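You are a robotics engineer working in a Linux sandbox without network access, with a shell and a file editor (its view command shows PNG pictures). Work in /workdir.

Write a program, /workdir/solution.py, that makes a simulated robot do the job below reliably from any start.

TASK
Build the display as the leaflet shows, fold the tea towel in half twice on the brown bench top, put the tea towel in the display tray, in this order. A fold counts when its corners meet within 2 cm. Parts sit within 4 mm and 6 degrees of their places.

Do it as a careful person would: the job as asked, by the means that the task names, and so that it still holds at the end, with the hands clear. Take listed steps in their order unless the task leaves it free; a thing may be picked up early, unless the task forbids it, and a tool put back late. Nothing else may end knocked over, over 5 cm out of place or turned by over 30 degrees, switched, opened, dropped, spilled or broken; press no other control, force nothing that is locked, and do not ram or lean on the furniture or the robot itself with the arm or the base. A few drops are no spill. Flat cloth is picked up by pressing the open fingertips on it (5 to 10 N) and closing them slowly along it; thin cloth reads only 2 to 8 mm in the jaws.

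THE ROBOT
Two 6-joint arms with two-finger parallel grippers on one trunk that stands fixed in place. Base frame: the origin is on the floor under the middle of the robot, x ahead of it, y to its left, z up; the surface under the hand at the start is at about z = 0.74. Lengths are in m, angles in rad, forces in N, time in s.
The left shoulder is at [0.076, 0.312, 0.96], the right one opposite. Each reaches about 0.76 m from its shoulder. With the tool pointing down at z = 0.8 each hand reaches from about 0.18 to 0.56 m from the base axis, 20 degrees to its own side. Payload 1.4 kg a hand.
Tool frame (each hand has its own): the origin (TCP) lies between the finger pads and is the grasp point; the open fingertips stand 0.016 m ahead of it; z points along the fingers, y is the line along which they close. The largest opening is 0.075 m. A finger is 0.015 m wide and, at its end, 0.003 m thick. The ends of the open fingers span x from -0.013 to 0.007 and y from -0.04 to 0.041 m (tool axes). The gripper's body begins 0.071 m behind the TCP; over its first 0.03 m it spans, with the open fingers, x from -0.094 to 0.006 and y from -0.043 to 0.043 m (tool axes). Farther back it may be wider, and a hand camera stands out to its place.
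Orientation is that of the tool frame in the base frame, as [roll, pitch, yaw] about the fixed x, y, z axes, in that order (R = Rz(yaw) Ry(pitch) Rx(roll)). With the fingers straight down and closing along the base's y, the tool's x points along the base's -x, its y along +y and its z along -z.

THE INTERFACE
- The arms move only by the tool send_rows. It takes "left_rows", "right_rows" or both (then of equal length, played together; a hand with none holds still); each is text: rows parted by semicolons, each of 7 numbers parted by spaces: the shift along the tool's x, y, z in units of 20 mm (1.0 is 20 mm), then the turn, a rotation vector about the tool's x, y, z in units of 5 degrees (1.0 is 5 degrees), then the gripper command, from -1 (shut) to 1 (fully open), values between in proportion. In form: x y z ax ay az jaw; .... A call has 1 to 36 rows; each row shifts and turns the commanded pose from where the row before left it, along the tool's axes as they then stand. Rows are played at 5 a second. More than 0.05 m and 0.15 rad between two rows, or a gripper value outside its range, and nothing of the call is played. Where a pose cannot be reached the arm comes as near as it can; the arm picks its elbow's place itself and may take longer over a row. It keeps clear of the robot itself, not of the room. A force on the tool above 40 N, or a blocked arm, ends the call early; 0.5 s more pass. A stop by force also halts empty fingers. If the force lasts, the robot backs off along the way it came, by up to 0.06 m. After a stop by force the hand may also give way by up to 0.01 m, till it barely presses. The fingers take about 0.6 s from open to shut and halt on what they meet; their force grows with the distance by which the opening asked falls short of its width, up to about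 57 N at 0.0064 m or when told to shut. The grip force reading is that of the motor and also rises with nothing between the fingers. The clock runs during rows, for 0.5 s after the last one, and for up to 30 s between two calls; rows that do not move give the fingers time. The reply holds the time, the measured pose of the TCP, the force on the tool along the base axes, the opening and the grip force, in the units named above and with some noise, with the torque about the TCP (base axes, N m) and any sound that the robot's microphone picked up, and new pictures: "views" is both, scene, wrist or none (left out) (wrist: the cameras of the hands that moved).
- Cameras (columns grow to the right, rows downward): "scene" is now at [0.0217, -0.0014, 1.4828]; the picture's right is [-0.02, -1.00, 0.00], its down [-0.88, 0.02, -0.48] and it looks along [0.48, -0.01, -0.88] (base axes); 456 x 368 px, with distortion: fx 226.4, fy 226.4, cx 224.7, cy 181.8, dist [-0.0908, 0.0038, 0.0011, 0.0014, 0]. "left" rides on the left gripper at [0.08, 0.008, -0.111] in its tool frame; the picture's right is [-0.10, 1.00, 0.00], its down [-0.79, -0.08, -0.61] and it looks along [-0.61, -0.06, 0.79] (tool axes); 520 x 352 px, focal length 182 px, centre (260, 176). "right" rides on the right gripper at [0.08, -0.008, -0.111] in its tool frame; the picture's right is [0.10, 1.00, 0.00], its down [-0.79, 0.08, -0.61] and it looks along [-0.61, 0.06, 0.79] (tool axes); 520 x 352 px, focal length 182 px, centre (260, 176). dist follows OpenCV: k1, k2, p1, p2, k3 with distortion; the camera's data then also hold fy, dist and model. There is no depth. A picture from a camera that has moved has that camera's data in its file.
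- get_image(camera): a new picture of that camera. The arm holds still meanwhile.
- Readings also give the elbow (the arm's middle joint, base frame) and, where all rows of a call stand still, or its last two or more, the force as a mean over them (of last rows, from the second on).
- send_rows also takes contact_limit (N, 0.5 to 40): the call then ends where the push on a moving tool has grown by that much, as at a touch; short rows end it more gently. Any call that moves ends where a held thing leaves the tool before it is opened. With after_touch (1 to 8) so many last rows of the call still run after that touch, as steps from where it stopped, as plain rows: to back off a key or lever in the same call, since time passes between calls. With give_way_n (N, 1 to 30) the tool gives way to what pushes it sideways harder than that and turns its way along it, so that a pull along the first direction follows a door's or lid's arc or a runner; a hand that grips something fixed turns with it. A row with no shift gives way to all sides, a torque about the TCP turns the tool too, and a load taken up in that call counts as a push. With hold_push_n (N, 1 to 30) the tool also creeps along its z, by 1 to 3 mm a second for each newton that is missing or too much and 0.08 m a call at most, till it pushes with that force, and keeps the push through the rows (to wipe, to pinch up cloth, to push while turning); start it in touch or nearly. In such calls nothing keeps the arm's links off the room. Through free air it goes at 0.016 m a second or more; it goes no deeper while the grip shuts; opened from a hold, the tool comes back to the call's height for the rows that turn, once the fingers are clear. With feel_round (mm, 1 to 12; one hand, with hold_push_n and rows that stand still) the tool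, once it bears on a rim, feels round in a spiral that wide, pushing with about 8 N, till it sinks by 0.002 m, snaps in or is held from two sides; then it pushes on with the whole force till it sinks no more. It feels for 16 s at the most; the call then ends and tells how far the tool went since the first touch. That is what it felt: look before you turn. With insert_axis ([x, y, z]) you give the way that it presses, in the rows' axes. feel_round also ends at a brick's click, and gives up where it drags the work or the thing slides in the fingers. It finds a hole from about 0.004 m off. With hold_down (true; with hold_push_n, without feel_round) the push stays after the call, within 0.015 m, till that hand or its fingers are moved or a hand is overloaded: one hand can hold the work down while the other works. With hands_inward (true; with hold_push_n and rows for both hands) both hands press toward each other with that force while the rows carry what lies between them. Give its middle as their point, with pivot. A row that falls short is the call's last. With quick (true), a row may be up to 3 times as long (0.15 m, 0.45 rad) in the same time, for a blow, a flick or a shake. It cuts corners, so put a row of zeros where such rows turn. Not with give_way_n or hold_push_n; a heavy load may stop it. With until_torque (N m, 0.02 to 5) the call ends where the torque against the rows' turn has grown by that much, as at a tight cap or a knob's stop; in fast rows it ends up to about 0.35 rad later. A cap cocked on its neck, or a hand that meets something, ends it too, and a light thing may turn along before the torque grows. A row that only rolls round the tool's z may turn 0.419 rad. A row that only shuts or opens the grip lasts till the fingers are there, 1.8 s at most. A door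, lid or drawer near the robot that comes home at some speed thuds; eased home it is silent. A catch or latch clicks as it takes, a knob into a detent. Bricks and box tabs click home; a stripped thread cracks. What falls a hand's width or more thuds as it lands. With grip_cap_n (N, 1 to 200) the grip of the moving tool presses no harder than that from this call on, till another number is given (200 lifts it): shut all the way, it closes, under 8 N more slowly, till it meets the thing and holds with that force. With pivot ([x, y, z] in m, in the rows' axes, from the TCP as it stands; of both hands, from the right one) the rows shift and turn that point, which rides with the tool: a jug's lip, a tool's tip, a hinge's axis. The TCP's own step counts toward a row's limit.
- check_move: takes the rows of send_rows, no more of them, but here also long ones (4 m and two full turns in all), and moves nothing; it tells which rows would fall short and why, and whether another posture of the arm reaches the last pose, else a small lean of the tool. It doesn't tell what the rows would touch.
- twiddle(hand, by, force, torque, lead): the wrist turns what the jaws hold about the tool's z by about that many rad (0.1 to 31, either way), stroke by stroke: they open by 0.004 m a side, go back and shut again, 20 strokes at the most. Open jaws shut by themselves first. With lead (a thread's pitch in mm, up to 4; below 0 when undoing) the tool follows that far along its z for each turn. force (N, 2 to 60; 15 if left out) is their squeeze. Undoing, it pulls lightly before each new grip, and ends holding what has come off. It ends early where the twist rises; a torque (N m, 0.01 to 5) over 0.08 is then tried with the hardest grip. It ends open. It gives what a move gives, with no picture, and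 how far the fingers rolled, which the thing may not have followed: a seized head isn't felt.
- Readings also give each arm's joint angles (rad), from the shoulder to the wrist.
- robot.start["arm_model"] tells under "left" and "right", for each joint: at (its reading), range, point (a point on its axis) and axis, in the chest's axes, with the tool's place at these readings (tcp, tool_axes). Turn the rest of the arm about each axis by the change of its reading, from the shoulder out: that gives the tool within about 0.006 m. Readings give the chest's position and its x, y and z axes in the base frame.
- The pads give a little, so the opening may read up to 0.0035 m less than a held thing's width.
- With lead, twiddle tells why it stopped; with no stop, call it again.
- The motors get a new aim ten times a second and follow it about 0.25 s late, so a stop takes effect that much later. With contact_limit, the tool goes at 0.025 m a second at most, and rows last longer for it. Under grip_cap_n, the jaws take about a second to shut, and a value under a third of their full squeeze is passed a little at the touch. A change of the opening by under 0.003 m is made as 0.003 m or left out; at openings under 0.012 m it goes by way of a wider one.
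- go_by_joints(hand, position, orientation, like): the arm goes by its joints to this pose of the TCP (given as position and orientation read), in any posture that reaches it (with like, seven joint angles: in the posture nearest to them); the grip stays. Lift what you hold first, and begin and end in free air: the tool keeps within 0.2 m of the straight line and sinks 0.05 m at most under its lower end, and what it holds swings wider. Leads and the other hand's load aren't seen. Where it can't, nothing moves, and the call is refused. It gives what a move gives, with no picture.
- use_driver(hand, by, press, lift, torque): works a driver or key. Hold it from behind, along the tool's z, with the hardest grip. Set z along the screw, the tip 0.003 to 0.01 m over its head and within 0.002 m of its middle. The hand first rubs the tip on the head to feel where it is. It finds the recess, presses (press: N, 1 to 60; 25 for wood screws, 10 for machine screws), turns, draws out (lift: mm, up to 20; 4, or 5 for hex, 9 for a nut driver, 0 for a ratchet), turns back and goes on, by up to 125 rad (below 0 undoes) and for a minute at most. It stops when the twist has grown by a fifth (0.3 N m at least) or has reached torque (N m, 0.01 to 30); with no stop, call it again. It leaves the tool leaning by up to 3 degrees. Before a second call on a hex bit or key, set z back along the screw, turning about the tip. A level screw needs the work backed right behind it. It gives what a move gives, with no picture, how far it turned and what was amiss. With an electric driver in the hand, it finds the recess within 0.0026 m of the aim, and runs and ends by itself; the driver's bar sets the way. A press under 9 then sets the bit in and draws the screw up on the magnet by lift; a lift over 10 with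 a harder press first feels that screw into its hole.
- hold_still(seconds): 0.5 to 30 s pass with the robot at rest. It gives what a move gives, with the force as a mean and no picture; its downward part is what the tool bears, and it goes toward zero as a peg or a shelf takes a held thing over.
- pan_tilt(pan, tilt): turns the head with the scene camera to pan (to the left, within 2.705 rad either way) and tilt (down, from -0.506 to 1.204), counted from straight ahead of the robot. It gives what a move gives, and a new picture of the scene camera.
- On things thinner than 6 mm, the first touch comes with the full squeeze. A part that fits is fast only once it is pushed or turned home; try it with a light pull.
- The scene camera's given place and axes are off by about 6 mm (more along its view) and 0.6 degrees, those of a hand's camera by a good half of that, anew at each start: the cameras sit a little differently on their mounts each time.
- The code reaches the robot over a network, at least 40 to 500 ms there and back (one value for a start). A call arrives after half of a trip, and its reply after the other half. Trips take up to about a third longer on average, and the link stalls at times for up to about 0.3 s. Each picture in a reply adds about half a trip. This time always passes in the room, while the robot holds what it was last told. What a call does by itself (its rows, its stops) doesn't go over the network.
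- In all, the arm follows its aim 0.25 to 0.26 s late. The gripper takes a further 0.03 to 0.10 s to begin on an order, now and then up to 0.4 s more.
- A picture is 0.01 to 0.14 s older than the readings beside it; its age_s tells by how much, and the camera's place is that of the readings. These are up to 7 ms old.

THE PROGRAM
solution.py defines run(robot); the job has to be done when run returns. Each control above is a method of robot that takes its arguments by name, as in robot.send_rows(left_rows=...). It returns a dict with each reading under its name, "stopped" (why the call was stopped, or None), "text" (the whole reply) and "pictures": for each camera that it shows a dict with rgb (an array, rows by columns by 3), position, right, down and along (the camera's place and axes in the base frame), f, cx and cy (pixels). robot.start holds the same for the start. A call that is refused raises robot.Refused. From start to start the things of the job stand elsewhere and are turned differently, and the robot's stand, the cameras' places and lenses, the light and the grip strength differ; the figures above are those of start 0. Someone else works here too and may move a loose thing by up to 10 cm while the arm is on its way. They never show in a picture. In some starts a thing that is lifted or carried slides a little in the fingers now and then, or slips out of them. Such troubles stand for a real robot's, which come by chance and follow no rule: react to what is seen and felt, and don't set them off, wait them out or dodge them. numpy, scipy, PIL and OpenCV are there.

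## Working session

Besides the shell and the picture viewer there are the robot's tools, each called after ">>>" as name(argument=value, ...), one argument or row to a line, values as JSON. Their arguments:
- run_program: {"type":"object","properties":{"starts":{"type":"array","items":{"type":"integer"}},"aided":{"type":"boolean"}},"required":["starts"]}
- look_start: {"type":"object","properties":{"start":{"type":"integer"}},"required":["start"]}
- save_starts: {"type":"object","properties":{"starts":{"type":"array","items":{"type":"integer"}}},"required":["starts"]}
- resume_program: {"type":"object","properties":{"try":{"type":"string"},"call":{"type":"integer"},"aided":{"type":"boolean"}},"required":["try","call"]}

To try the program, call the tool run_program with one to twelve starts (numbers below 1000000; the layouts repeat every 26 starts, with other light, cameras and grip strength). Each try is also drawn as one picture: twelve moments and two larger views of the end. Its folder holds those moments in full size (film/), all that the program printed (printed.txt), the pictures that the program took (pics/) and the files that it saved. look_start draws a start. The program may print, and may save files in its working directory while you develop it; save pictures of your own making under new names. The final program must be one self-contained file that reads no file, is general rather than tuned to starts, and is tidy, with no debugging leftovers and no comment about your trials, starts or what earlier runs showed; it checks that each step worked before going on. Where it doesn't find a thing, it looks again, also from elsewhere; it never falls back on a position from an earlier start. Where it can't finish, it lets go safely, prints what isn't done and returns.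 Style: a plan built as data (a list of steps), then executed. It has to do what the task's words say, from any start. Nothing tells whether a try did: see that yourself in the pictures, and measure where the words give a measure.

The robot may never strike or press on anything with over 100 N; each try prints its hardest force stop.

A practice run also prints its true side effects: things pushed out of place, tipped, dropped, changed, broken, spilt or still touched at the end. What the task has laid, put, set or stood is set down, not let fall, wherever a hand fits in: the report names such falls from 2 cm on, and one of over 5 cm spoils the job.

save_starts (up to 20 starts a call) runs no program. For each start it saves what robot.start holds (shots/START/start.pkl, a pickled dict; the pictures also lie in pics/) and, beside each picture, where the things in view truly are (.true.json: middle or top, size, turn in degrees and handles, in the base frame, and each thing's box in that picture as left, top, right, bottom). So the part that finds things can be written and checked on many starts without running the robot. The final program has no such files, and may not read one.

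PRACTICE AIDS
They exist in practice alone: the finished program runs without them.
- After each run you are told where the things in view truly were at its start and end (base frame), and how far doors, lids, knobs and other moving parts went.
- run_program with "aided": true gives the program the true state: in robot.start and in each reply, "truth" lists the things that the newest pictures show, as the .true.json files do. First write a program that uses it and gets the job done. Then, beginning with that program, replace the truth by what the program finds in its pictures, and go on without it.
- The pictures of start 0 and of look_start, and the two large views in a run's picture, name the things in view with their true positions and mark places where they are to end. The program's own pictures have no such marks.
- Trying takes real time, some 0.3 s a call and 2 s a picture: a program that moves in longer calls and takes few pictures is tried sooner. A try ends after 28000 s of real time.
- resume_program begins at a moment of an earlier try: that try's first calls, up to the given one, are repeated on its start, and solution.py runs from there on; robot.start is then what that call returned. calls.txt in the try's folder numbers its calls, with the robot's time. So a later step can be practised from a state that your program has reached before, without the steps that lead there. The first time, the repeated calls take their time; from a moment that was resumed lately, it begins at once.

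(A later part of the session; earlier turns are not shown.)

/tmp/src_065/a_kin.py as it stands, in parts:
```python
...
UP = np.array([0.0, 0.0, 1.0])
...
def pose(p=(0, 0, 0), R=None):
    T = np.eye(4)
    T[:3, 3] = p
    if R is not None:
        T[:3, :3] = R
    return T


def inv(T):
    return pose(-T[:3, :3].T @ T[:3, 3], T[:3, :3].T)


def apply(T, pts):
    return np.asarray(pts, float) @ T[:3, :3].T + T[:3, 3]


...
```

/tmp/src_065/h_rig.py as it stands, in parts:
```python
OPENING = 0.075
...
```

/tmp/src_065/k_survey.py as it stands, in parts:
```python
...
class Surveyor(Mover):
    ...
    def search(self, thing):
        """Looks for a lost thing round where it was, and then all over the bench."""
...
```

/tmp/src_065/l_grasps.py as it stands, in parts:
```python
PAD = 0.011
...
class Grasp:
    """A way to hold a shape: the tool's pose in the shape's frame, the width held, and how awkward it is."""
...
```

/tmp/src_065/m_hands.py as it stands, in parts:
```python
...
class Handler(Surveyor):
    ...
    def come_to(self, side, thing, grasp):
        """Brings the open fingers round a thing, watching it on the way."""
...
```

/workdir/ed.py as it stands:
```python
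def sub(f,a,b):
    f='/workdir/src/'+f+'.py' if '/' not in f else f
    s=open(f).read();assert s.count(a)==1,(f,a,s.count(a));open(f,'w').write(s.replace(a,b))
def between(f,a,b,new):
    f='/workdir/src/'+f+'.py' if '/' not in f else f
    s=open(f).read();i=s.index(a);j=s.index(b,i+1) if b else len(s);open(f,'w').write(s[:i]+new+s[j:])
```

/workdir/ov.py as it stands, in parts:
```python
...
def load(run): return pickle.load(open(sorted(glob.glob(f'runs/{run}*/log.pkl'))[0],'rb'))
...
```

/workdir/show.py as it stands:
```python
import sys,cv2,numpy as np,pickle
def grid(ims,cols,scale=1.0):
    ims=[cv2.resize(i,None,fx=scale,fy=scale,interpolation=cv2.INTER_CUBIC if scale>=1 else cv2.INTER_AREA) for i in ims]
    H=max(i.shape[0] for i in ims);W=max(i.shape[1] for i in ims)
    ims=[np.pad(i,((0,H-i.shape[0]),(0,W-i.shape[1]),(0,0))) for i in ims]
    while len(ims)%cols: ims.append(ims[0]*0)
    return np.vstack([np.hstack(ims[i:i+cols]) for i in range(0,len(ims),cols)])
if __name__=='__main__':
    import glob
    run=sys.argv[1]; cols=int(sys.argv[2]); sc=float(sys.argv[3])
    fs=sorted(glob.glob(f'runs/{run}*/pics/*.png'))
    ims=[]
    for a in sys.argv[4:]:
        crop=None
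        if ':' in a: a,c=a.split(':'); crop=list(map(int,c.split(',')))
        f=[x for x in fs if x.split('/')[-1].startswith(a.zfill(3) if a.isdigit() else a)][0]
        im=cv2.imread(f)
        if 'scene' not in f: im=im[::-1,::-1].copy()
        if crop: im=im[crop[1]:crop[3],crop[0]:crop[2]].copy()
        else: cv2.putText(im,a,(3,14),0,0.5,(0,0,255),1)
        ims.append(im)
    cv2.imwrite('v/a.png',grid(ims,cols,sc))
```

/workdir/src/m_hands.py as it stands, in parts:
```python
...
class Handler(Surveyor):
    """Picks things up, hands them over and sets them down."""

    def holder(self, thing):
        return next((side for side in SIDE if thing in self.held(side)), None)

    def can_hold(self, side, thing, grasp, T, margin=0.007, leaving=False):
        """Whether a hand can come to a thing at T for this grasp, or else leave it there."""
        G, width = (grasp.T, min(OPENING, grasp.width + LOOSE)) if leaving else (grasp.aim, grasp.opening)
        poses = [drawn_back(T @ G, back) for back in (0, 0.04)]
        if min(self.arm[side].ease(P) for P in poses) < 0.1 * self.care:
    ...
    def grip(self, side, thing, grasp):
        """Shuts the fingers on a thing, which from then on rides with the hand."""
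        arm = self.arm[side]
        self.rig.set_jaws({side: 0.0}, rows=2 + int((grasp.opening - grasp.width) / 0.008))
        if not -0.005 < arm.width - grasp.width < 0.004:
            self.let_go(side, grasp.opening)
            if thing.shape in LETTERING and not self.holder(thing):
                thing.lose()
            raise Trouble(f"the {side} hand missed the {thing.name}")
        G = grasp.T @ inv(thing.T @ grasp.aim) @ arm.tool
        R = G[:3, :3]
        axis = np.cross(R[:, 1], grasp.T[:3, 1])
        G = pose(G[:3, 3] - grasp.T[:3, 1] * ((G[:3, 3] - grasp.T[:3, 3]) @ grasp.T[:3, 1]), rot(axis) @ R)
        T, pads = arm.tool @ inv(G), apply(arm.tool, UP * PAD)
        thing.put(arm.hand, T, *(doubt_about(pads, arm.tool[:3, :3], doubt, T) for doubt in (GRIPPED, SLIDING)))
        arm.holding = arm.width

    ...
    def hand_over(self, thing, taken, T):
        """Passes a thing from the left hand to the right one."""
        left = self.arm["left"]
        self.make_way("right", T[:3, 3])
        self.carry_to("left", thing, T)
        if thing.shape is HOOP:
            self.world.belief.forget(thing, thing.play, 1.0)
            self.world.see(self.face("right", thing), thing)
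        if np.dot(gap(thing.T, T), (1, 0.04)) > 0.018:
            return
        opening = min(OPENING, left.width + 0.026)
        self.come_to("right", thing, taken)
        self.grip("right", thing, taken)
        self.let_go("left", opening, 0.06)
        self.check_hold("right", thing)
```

View /workdir/runs/065_start1028/film.png

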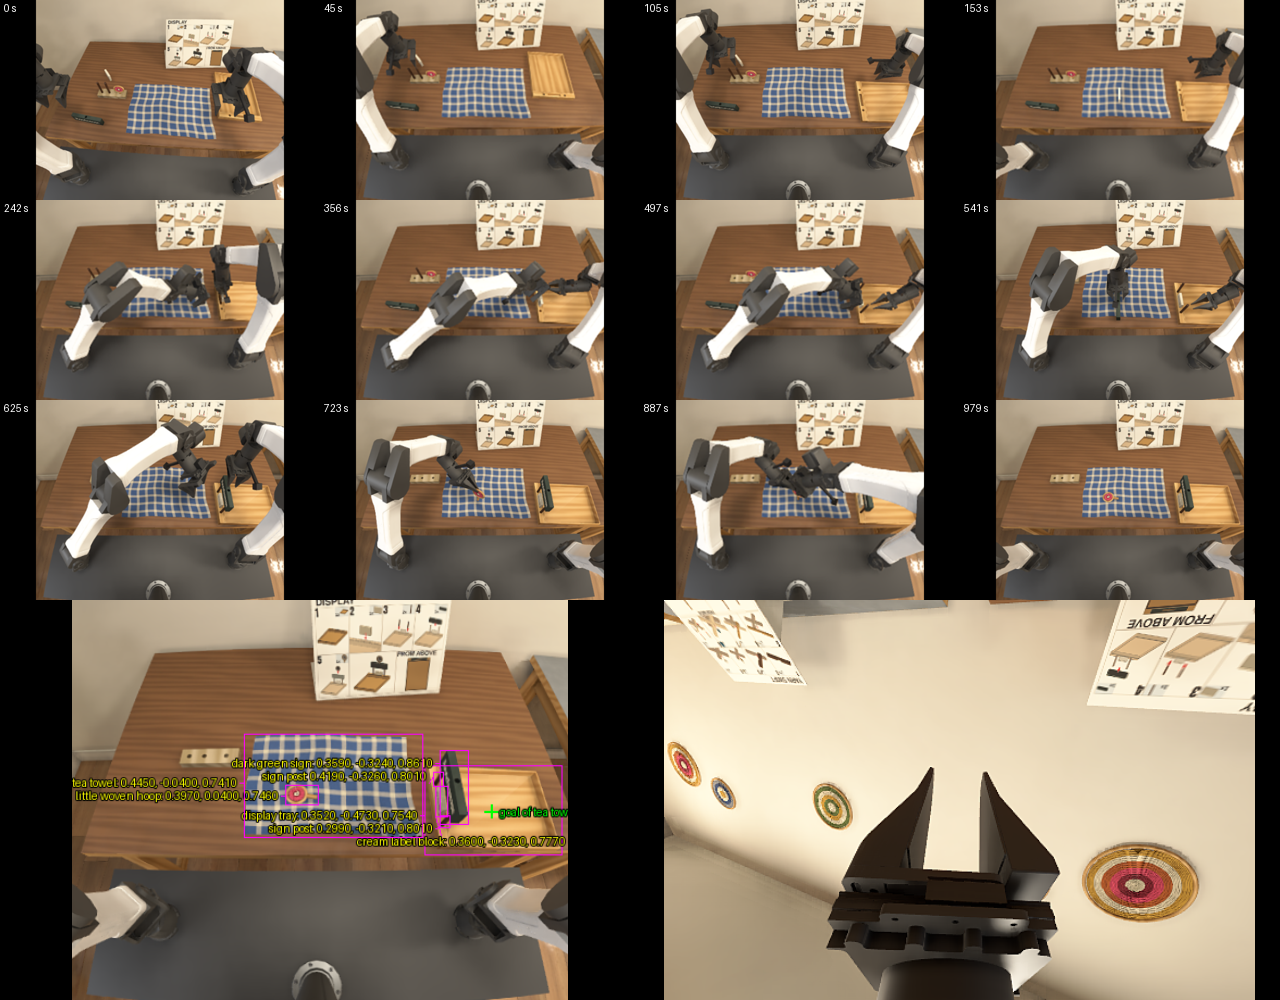

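```bash
cd /workdir; python3 - <<'E'
import cv2,numpy as np
from show import grid
ims=[]
for n in ('357_left','366_left','369_left','371_right','373_right','375_right','393_right','396_right','398_right','412_right','414_right','416_right'):
    im=cv2.imread(f'runs/065_start1028/pics/{n}.png')[::-1,::-1].copy();cv2.putText(im,n,(3,12),0,0.45,(0,0,255),1);ims.append(im)
cv2.imwrite('v/a.png',grid(ims,3,1))
E
ls runs/065_start1028; sed -n 325,432p runs/065_start1028/calls.txt | tr '\n' ' '
```

```text
calls.txt
film
film.png
pics
printed.txt
solution.py
325 661.8 s get_image 326 666.4 s send_rows 327 670.4 s send_rows 328 670.6 s get_image 329 678.4 s send_rows 330 678.6 s get_image 331 684.4 s send_rows 332 684.7 s get_image 333 686.4 s send_rows 334 686.6 s get_image 335 687.8 s send_rows 336 689.0 s send_rows 337 690.1 s send_rows 338 691.2 s send_rows 339 693.1 s send_rows 340 694.3 s send_rows 341 695.5 s send_rows 342 707.7 s send_rows 343 714.7 s send_rows 344 716.6 s send_rows 345 722.4 s send_rows 346 722.6 s get_image 347 727.5 s send_rows 348 727.8 s get_image 349 736.3 s send_rows 350 739.1 s send_rows 351 739.4 s get_image 352 748.3 s send_rows 353 751.5 s send_rows 354 751.7 s get_image 355 753.4 s send_rows 356 753.6 s get_image 357 755.0 s send_rows 358 756.1 s send_rows 359 758.1 s send_rows 360 759.2 s send_rows 361 771.4 s send_rows 362 778.5 s send_rows 363 780.5 s send_rows 364 786.1 s send_rows 365 786.3 s get_image 366 791.2 s send_rows 367 791.4 s get_image 368 798.6 s send_rows 369 798.8 s get_image 370 804.0 s send_rows 371 804.2 s get_image 372 806.1 s send_rows 373 806.4 s get_image 374 807.6 s send_rows 375 808.8 s send_rows 376 809.9 s send_rows 377 812.1 s send_rows 378 813.2 s send_rows 379 825.4 s send_rows 380 832.4 s send_rows 381 834.3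 s send_rows 382 840.1 s send_rows 383 840.3 s get_image 384 844.5 s send_rows 385 844.7 s get_image 386 851.9 s send_rows 387 852.1 s get_image 388 857.3 s send_rows 389 857.5 s get_image 390 859.2 s send_rows 391 859.5 s get_image 392 860.7 s send_rows 393 861.9 s send_rows 394 863.3 s send_rows 395 864.4 s send_rows 396 866.4 s send_rows 397 867.5 s send_rows 398 880.1 s send_rows 399 887.2 s send_rows 400 889.2 s send_rows 401 895.0 s send_rows 402 895.3 s get_image 403 899.3 s send_rows 404 899.5 s get_image 405 906.7 s send_rows 406 906.9 s get_image 407 911.6 s send_rows 408 911.9 s get_image 409 913.5 s send_rows 410 913.8 s get_image 411 915.1 s send_rows 412 916.2 s send_rows 413 917.4 s send_rows 414 919.3 s send_rows 415 920.4 s send_rows 416 932.7 s send_rows 417 939.8 s send_rows 418 941.8 s send_rows 419 947.9 s send_rows 420 955.9 s send_rows 421 959.5 s send_rows 422 959.7 s get_image 423 961.4 s send_rows 424 962.5 s send_rows 425 963.7 s send_rows 426 965.6 s send_rows 427 968.8 s send_rows 428 970.7 s send_rows 429 970.9 s get_image 430 977.1 s send_rows 431 978.7 s send_rows 432 978.9 s get_image 
```

View /workdir/v/a.png

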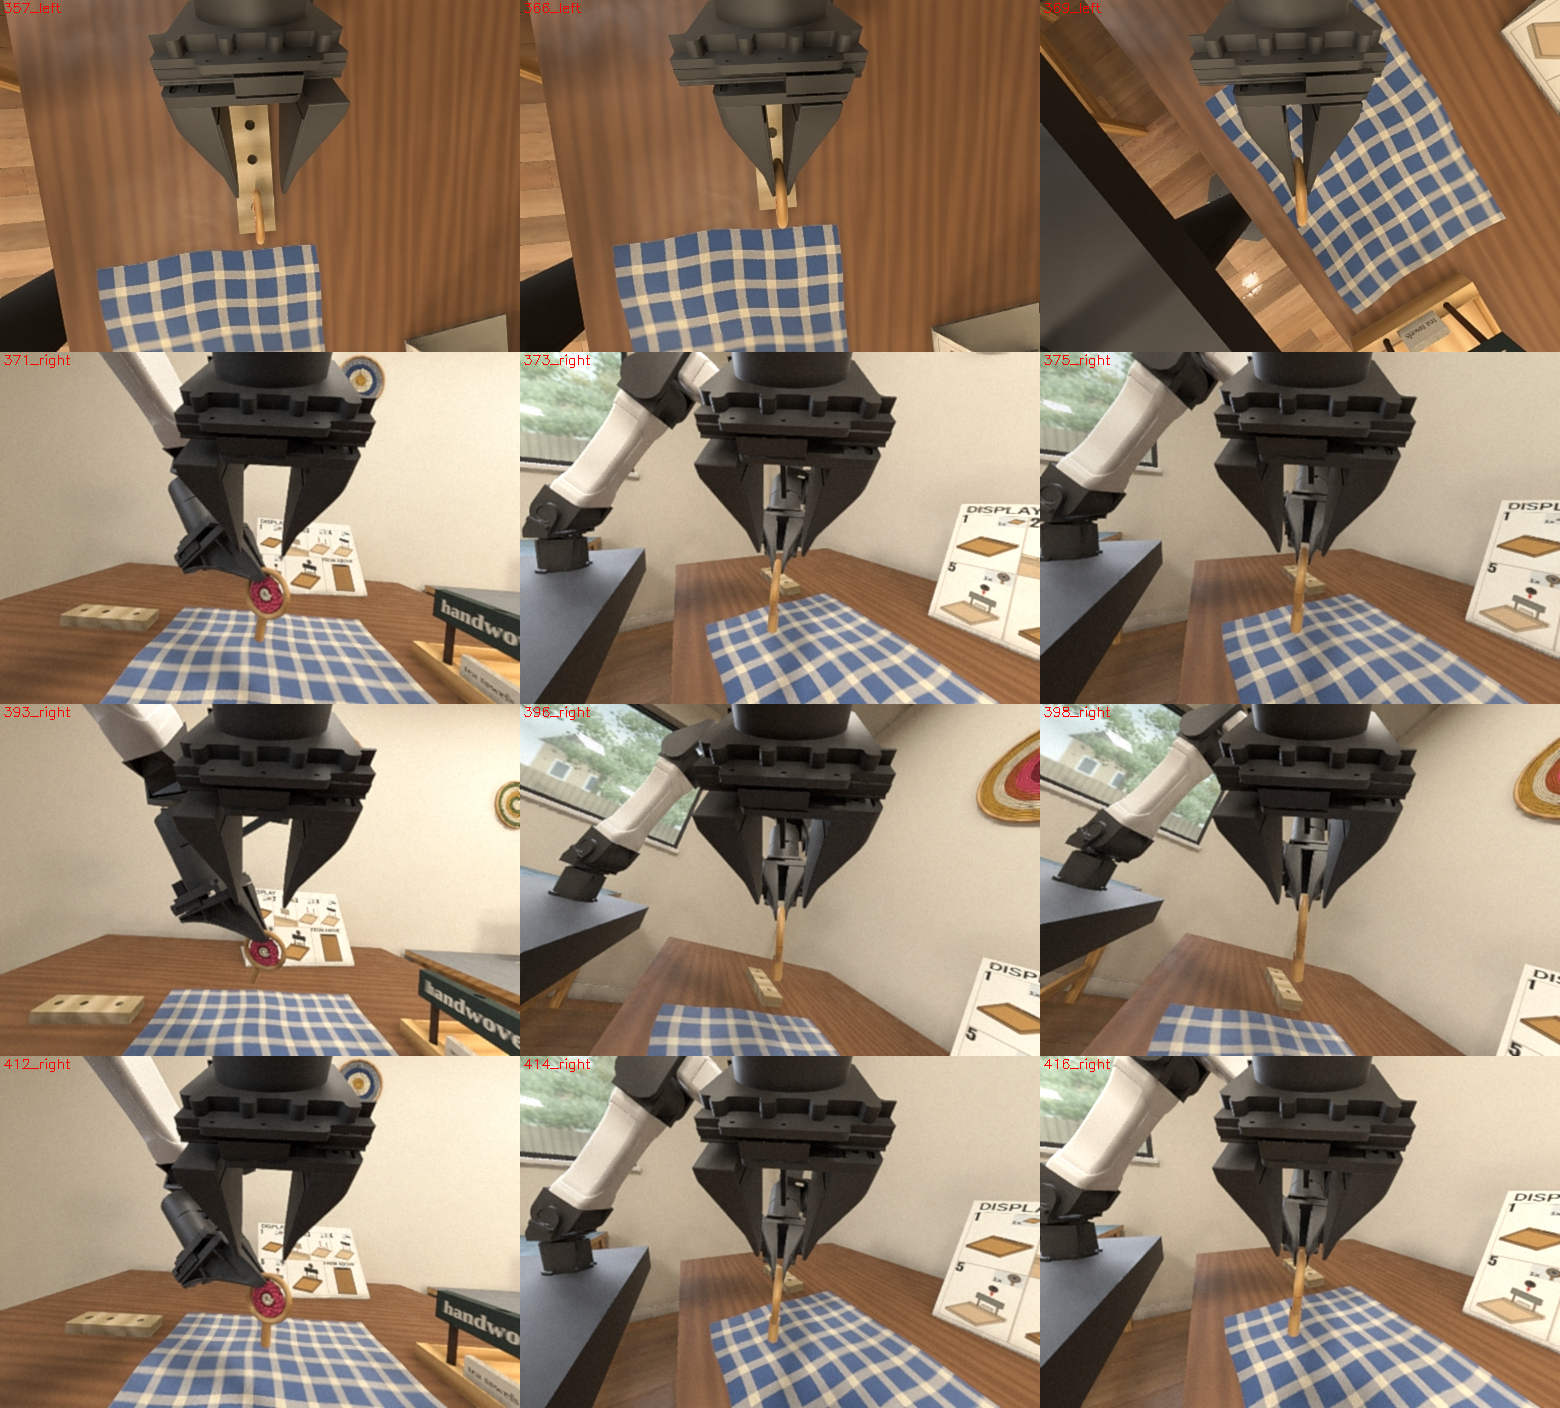

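```bash
cd /workdir; sed -n 305,346p runs/065_start1028/calls.txt | tr '\n' ' '; echo; ls runs/065_start1028/film; python3 - <<'E'
import json,numpy as np
np.set_printoptions(precision=3,suppress=True)
for n in ('369_left','371_right','375_right','390_left','398_right','410_left','416_right','435_right','455_right'):
    j=json.load(open(f'runs/065_start1028/pics/{n}.json'));print(n,{k:v for k,v in j.items() if k in('position','right','down','along')})
E
grep -n "^HOOP\|^def hoop\|HOOP =" -A8 src/f_shapes.py | head -40; sed -n 75,103p src/c_solid.py; grep -h -o "the right hand missed the hoop" runs/06*/printed.txt runs/05*/printed.txt | wc -l;  grep -c "missed the hoop" runs/06*/printed.txt runs/05*/printed.txt | grep -v ":0"
```

```text
305 615.7 s send_rows 306 616.0 s get_image 307 617.0 s get_image 308 620.4 s send_rows 309 622.4 s send_rows 310 622.6 s get_image 311 623.6 s get_image 312 624.8 s get_image 313 625.9 s get_image 314 633.3 s send_rows 315 641.4 s send_rows 316 645.0 s send_rows 317 645.2 s get_image 318 647.0 s send_rows 319 647.2 s get_image 320 648.7 s send_rows 321 649.9 s send_rows 322 651.8 s send_rows 323 659.2 s send_rows 324 661.5 s send_rows 325 661.8 s get_image 326 666.4 s send_rows 327 670.4 s send_rows 328 670.6 s get_image 329 678.4 s send_rows 330 678.6 s get_image 331 684.4 s send_rows 332 684.7 s get_image 333 686.4 s send_rows 334 686.6 s get_image 335 687.8 s send_rows 336 689.0 s send_rows 337 690.1 s send_rows 338 691.2 s send_rows 339 693.1 s send_rows 340 694.3 s send_rows 341 695.5 s send_rows 342 707.7 s send_rows 343 714.7 s send_rows 344 716.6 s send_rows 345 722.4 s send_rows 346 722.6 s get_image 
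00_0s.png
01_45s.png
02_105s.png
03_153s.png
04_242s.png
05_356s.png
06_497s.png
07_541s.png
08_625s.png
09_723s.png
10_887s.png
11_979s.png
369_left {'position': [0.3537, 0.0201, 1.0567], 'right': [-0.7952, 0.606, -0.022], 'down': [0.6055, 0.7916, -0.0823], 'along': [-0.0324, -0.0787, -0.9964]}
371_right {'position': [0.1063, 0.0251, 0.9813], 'right': [0.0126, 0.9999, -0.0081], 'down': [0.0289, 0.0077, 0.9995], 'along': [0.9995, -0.0128, -0.0287]}
375_right {'position': [0.2499, -0.1472, 0.964], 'right': [-0.8871, 0.4584, -0.0549], 'down': [-0.0234, 0.0741, 0.997], 'along': [0.4611, 0.8856, -0.055]}
390_left {'position': [0.3185, -0.0006, 1.0904], 'right': [-0.8233, 0.4833, -0.2977], 'down': [0.4339, 0.874, 0.2188], 'along': [0.3659, 0.051, -0.9292]}
398_right {'position': [0.2885, -0.1641, 0.9496], 'right': [-0.8559, 0.3801, -0.3508], 'down': [-0.409, -0.0823, 0.9088], 'along': [0.3165, 0.9213, 0.2259]}
410_left {'position': [0.362, 0.0346, 1.0517], 'right': [-0.826, 0.5636, -0.0119], 'down': [0.5569, 0.8125, -0.1725], 'along': [-0.0876, -0.149, -0.985]}
416_right {'position': [0.2571, -0.1432, 0.9765], 'right': [-0.8904, 0.4533, -0.0414], 'down': [0.0262, 0.1418, 0.9895], 'along': [0.4544, 0.88, -0.1381]}
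435_right {'position': [0.258, -0.1441, 0.976], 'right': [-0.8884, 0.4588, -0.0179], 'down': [0.0408, 0.1178, 0.9922], 'along': [0.4573, 0.8807, -0.1234]}
455_right {'position': [0.2561, -0.1421, 0.9774], 'right': [-0.8818, 0.4704, -0.0353], 'down': [0.0273, 0.1255, 0.9917], 'along': [0.4708, 0.8735, -0.1235]}
70:HOOP = Shape([rod((0, -0.004, 0.057), (0, 0.004, 0.057), 0.03, 16), rod((0, 0, 0), (0, 0, 0.028), DOWEL, 12)],
71-             [circle(RING, 0.027, s * 0.004, 36) for s in (-1, 1)]
72-             + [dowel_edges(0, 0.028), circle(pose(), 0.0053, 0, 12)],
73-             "pink", circle(RING, 0.015, 0, 12)[:, :3], FLAT)
74-TRAY = Shape([box(0.235, 0.324, 0, 0.005)] + [
75-    slabs((x0, x1, y0, y1, 0), (x0, x1, y0, y1, RAIL_Z)) for x0, x1, y0, y1 in (
76-        (-0.1175, 0.1175, 0.132, 0.162), (-0.1175, 0.1175, -0.162, -0.156),
77-        (-0.1175, -0.1115, -0.162, 0.162), (0.1115, 0.1175, -0.162, 0.162))],
78-    [loop(0.1175, -0.162, 0.162, z, 0.012) for z in (0, RAIL_Z)]
    ways, path, shift = np.array([rz(angle)[0] for angle in np.radians(np.arange(0, 360, 3))]), [start], np.zeros(3)
    for k, T in enumerate(line(start, goal, 0.012, 0.06) + [goal] * 20):
        shift *= max(0, 1 - 0.007 / (np.linalg.norm(shift) + 1e-9))
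        for outline in outlines * 2:
            needs = (outline @ ways.T).max(0) - ((apply(T, corners) + shift) @ ways.T).min(0) + min(margin, 0.005 * k)
            shift += ways[needs.argmin()] * max(0, needs.min())
        if sum(gap(path[-1], shifted(T, shift))) > 0.003:
            path.append(shifted(T, shift))
    return path


FINGER = [
    slabs((-0.005, 0.005, 0, 0.003, 0.016), (-0.052, 0.005, 0, 0.014, -0.034), (-0.052, 0.005, 0, 0.022, -0.066)),
    slabs((-0.052, -0.040, 0, 0.014, -0.034), (-0.094, -0.040, 0, 0.024, -0.052), (-0.094, 0.005, 0, 0.024, -0.069))]
FINGERS = {1: FINGER, -1: [Solid(s.corners * [1, -1, 1]) for s in FINGER]}
PALM = [slabs((-0.092, 0.002, -0.042, 0.042, -0.061), (-0.088, -0.004, -0.042, 0.042, -0.088)),
        slabs((-0.095, -0.060, -0.016, 0.016, -0.090), (-0.095, -0.060, -0.016, 0.016, -0.112)),
        rod([-0.044, 0, -0.088], [-0.044, 0, -0.200], 0.032, 10)]
LENS = {side: [rod([0.075, -0.008 * s, -0.105], [0.093, -0.008 * s, -0.128], 0.017, 6),
               rod([-0.02, 0, -0.125], [0.085, -0.008 * s, -0.118], 0.005, 4)] for side, s in SIDE.items()}
UPPER_ARM = rod([0, 0, -0.03], [0, 0, UPPER + 0.03], 0.05, 6)
FOREARM = rod([0, 0, -0.03], [0, 0, FORE + 0.03], 0.045, 6)
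WRIST_MOTOR = slabs((-WRIST - 0.03, 0.032, -0.036, 0.036, 0.028), (-0.035, 0.032, -0.032, 0.032, 0.098))


def fingers(T, width):
    return [(s, T @ pose([0, sign * width / 2, 0])) for sign in FINGERS for s in FINGERS[sign]]


8
runs/065_start1017/printed.txt:1
runs/065_start1028/printed.txt:5
runs/052_start265/printed.txt:1
runs/052_start311/printed.txt:1
```

```bash
cd /workdir; python3 - <<'E'
import glob,re
for d in sorted(glob.glob('runs/064_*'))[:8]+['runs/052_start265','runs/052_start311']:
    L=[l for l in open(d+'/texts.txt') if 'time_s' in l]
    prev=None;out=[]
    for l in L:
        n=int(l.split()[0]);t=float(re.search(r'time_s: ([\d.]+)',l).group(1));wl=float(re.search(r'left_gripper_width: ([-\d.]+)',l).group(1));wr=float(re.search(r'right_gripper_width: ([-\d.]+)',l).group(1))
        if prev and 0.030<prev[3]<0.036 and wr<prev[3]-0.002 and wl<0.0095: out.append('%d dt%.1f l%.1f r%.1f>%.1f'%(n,t-prev[1],wl*1e3,prev[3]*1e3,wr*1e3))
        if prev and 0.030<prev[2]<0.036 and wl<0.0095: out.append('L%d dt%.1f %.1f>%.1f'%(n,t-prev[1],prev[2]*1e3,wl*1e3))
        prev=n,t,wl,wr
    print(d,out)
E
grep -h "missed the hoop" -B2 runs/052_start265/printed.txt runs/052_start311/printed.txt | cut -c1-300; python3 - <<'E'
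import cv2
im=cv2.imread('/workdir/runs/065_start1028/film/10_887s.png');print(im.shape)
h,w=im.shape[:2]
a=cv2.resize(im[int(.2*h):int(.65*h),int(.3*w):int(.75*w)],None,fx=4,fy=4,interpolation=cv2.INTER_CUBIC)
b=cv2.imread('/workdir/runs/065_start1028/pics/416_right.png')[::-1,::-1][130:310,180:350];b=cv2.resize(b,None,fx=4,fy=4,interpolation=cv2.INTER_CUBIC)
c=cv2.imread('/workdir/runs/065_start1028/pics/412_right.png')[::-1,::-1][130:310,160:330];c=cv2.resize(c,None,fx=4,fy=4,interpolation=cv2.INTER_CUBIC)
import numpy as np
H=max(a.shape[0],b.shape[0]);p=lambda x:np.pad(x,((0,H-x.shape[0]),(0,0),(0,0)))
cv2.imwrite('/workdir/v/a.png',np.hstack([p(a),p(b),p(c)]))
E
```

```text
runs/064_start340 ['372 dt7.5 l7.0 r31.9>7.9', '469 dt3.4 l0.0 r32.5>0.0', '657 dt2.6 l0.0 r32.0>5.8', '678 dt2.5 l0.0 r32.3>5.8']
runs/064_start342 ['363 dt7.6 l6.8 r31.9>8.0', '608 dt3.8 l0.0 r31.5>0.0', '767 dt2.4 l0.0 r31.9>5.7', '785 dt2.8 l0.0 r31.9>5.7']
runs/064_start344 ['L309 dt2.8 34.7>7.0', '323 dt7.4 l7.0 r32.0>8.2', '393 dt3.9 l0.0 r32.3>0.0', '556 dt2.7 l0.0 r32.0>5.8', '571 dt2.8 l0.0 r31.6>5.8']
runs/064_start347 ['L308 dt3.1 33.8>7.2', '328 dt2.6 l7.2 r31.9>7.2', '399 dt3.6 l0.0 r31.7>0.0', '556 dt2.5 l0.0 r31.9>5.8', '575 dt2.5 l0.0 r32.4>5.8']
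runs/064_start348 ['L336 dt2.8 33.7>7.0', '355 dt7.0 l7.0 r31.8>7.8', '427 dt3.5 l0.0 r31.8>0.0', '593 dt2.2 l0.0 r31.8>5.9', '612 dt3.2 l0.0 r32.6>5.9']
runs/064_start349 ['L464 dt2.4 34.7>7.0', '482 dt7.0 l7.1 r32.0>7.8', '550 dt3.4 l0.0 r32.5>0.0', '719 dt2.4 l0.0 r32.0>5.8', '739 dt2.4 l0.0 r31.8>5.8']
runs/064_start351 ['L476 dt3.0 33.4>7.0', '497 dt7.3 l7.0 r31.9>7.9', '564 dt3.4 l0.0 r32.3>0.0', '728 dt2.3 l0.0 r31.9>5.7', '748 dt3.1 l0.0 r32.6>5.7']
runs/064_start353 ['331 dt7.4 l6.9 r32.0>8.3', '402 dt3.4 l0.0 r32.3>0.0', '589 dt2.5 l0.0 r32.0>5.9', '608 dt2.5 l0.0 r31.7>5.9']
runs/052_start265 ['L332 dt7.1 34.2>7.6', '348 dt7.4 l6.8 r32.0>7.6']
runs/052_start311 ['364 dt2.5 l7.2 r31.8>0.0', '381 dt2.6 l7.2 r33.8>7.0', '469 dt3.5 l0.0 r31.6>0.0', '654 dt2.3 l0.0 r32.0>5.8', '673 dt2.5 l0.0 r32.0>5.8']
Trouble when trying to fit the hoop: the hoop is not to be found
Trouble when trying to fit the hoop: the hoop is not to be found
Trouble when trying to fit the hoop: the right hand missed the hoop
--
4:26 5:47    99 False -3,-3,-2.7 4,2,-4.6 11,3,-3.7 14,4,-4.3 13,6,-4.6 12,7,-9.8
6:146 7:204 8:263 9:331  [362 right lead 4] [363 right lead 4]Trouble when trying to fit the hoop: the right hand missed the hoop
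(400, 640, 3)
```

View /workdir/v/a.png

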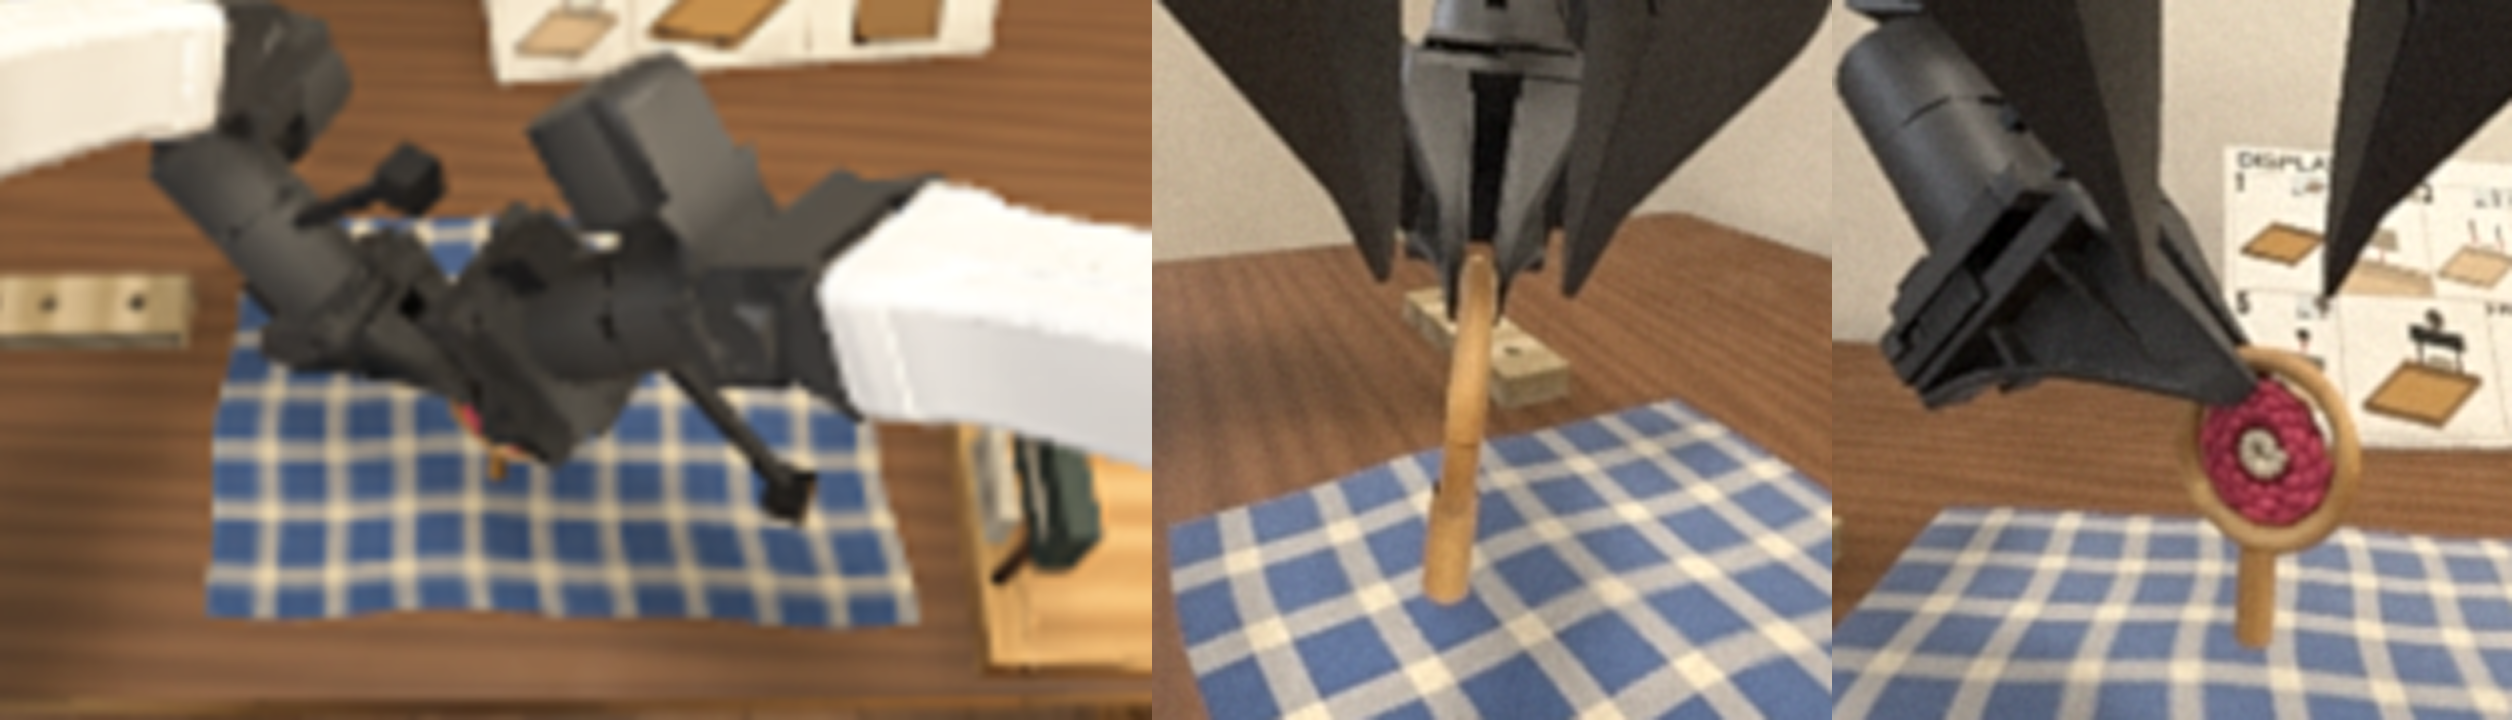

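```bash
cd /workdir; python3 - <<'E'
from ed import *
sub('m_hands','''    """Picks things up, hands them over and sets them down."""
''','''    """Picks things up, hands them over and sets them down. Fingers that were stopped too wide may have met those of
    the other hand; `berth` is how much farther from these they then take hold."""

    berth = 0.0
''')
sub('m_hands','''        if not -0.005 < arm.width - grasp.width < 0.004:
''','''        excess = arm.width - grasp.width
        self.berth = min(self.berth + 0.005, 0.01) * (excess >= 0.004)
        if not -0.005 < excess < 0.004:
''')
sub('m_hands','''        opening = min(OPENING, left.width + 0.026)
        self.come_to("right", thing, taken)
''','''        opening = min(OPENING, left.width + 0.026)
        away = (UP * PAD - apply(inv(thing.local @ taken.T), UP * PAD)) * (1, 0, 1)
        taken = Grasp(taken.T @ pose(away * self.berth / max(0.01, np.linalg.norm(away))), taken.width)
        self.come_to("right", thing, taken)
''')
E
python3 - <<'E'
import cv2,glob,re,numpy as np
from show import grid
ims=[]
for s in (1014,1015,1017,1019,1021,1022,1026,1033,1034,1036,1037):
    d=f'runs/065_start{s}'
    P=sorted(glob.glob(d+'/pics/*.png'),key=lambda p:int(re.search(r'/(\d+)_',p).group(1)))
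    cams=[re.search(r'_(\w+)\.png',p.split('/')[-1]).group(1) for p in P]
    k=max(i for i in range(len(P)-4) if cams[i:i+5]==['scene','left','right','scene','scene'])
    im=cv2.imread(P[k+2])[::-1,::-1][90:290,60:360];im=cv2.resize(im,None,fx=2,fy=2,interpolation=cv2.INTER_CUBIC);cv2.putText(im,'%d %s'%(s,P[k+2].split('/')[-1]),(3,14),0,0.55,(0,0,255),2);ims.append(im)
cv2.imwrite('v/a.png',grid(ims,4,1))
ims=[]
for s in (1014,1015,1017,1019,1021,1022,1026,1033,1034,1036,1037):
    im=cv2.imread(sorted(glob.glob(f'runs/065_start{s}/film/11*'))[0]);h,w=im.shape[:2]
    im=cv2.resize(im[int(.25*h):int(.8*h),int(.3*w):int(.72*w)],None,fx=2,fy=2,interpolation=cv2.INTER_CUBIC);cv2.putText(im,str(s),(3,14),0,0.55,(0,0,255),2);ims.append(im)
cv2.imwrite('v/b.png',grid(ims,4,1))
E
```

```text
Traceback (most recent call last):
  File "<stdin>", line 8, in <module>
ValueError: max() iterable argument is empty
```

View /workdir/v/a.png

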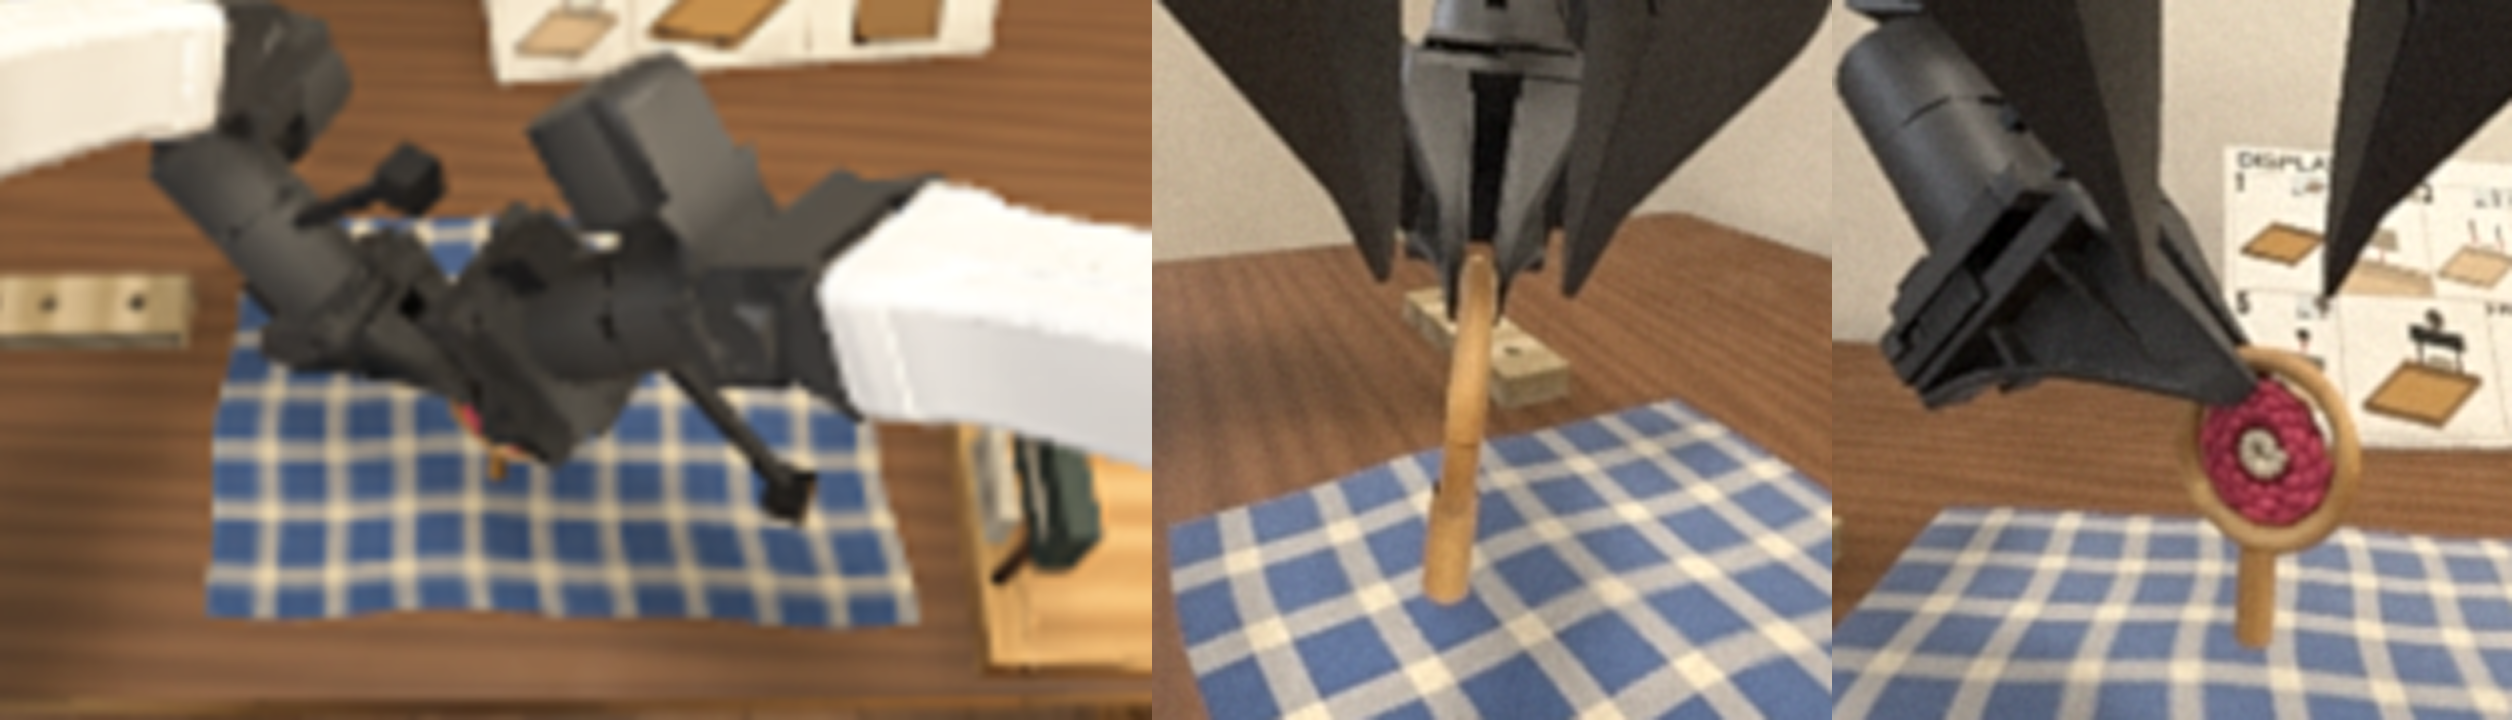

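View /workdir/v/b.png

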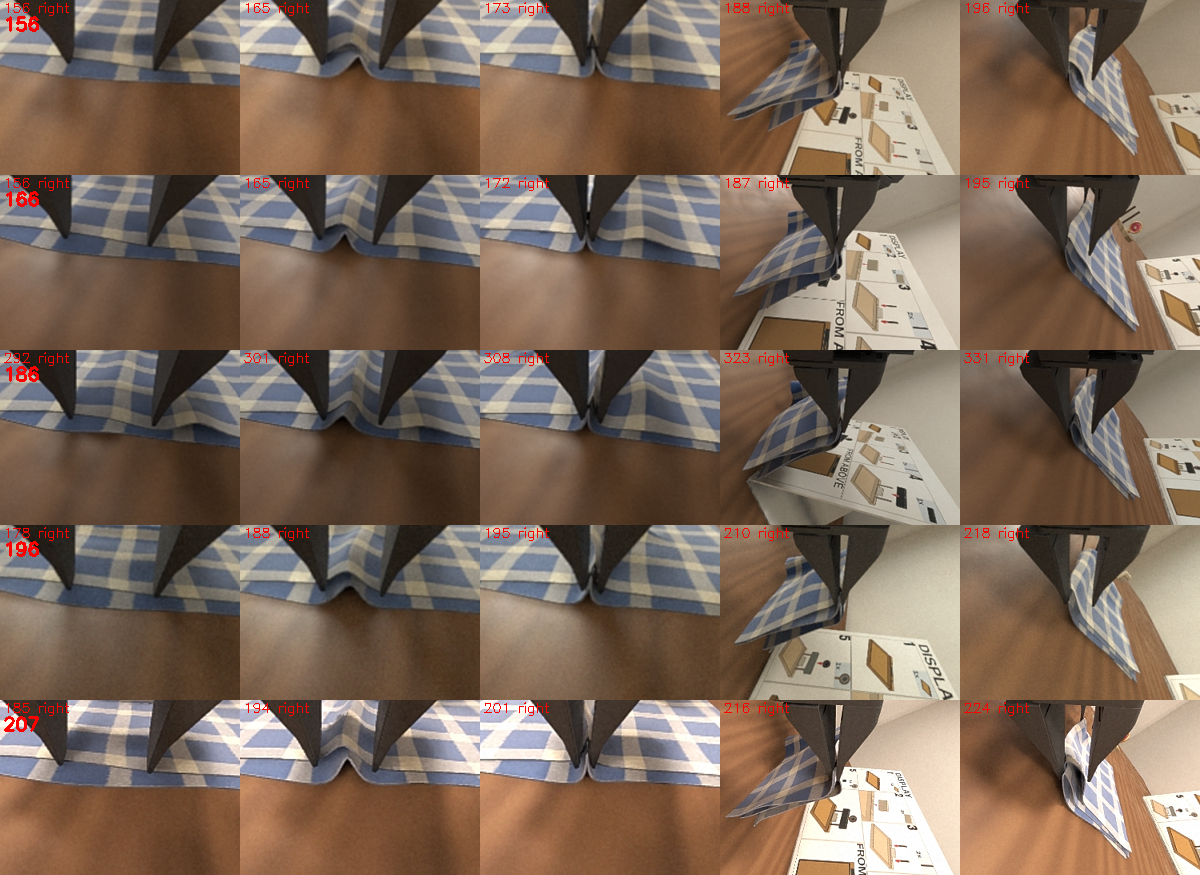

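```bash
cd /workdir; ls runs/065_start1014/pics | grep png | sort -n | tail -22 | tr '\n' ' '; cat > ends.py <<'E'
import cv2,glob,re,sys,numpy as np
from show import grid
ims=[];ims2=[]
for d in sorted(glob.glob(f'runs/{sys.argv[1]}_start*')):
    s=d.split('start')[1]
    P=sorted(glob.glob(d+'/pics/*.png'),key=lambda p:int(re.search(r'/(\d+)_[a-z]+\.png',p).group(1)))
    cams=[re.search(r'_([a-z]+)\.png',p).group(1) for p in P];ns=[int(re.search(r'/(\d+)_[a-z]+\.png',p).group(1)) for p in P]
    ks=[i for i in range(len(P)-3) if cams[i:i+4]==['scene','left','right','scene'] and ns[i+3]-ns[i+2]>18 and ns[i+2]-ns[i]==2]
    if ks:
        k=ks[-1];im=cv2.imread(P[k+2])[::-1,::-1][90:290,60:360];im=cv2.resize(im,None,fx=1.7,fy=1.7,interpolation=cv2.INTER_CUBIC);cv2.putText(im,'%s %s'%(s,P[k+2].split('/')[-1]),(3,14),0,0.55,(0,0,255),2);ims.append(im)
    im=cv2.imread(sorted(glob.glob(d+'/film/11*'))[0]);h,w=im.shape[:2]
    im=cv2.resize(im[int(.25*h):int(.8*h),int(.3*w):int(.72*w)],None,fx=1.8,fy=1.8,interpolation=cv2.INTER_CUBIC);cv2.putText(im,s,(3,14),0,0.55,(0,0,255),2);ims2.append(im)
cv2.imwrite('v/a.png',grid(ims,4,1));cv2.imwrite('v/b.png',grid(ims2,4,1))
E
python3 ends.py 065
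```

```text
608_right.png 618_right.png 620_right.png 624_right.png 625_scene.png 628_right.png 630_right.png 635_right.png 637_right.png 641_right.png 642_scene.png 645_scene.png 646_scene.png 650_scene.png 651_left.png 652_right.png 677_scene.png 678_scene.png 679_scene.png 681_right.png 683_right.png 686_scene.png 
```

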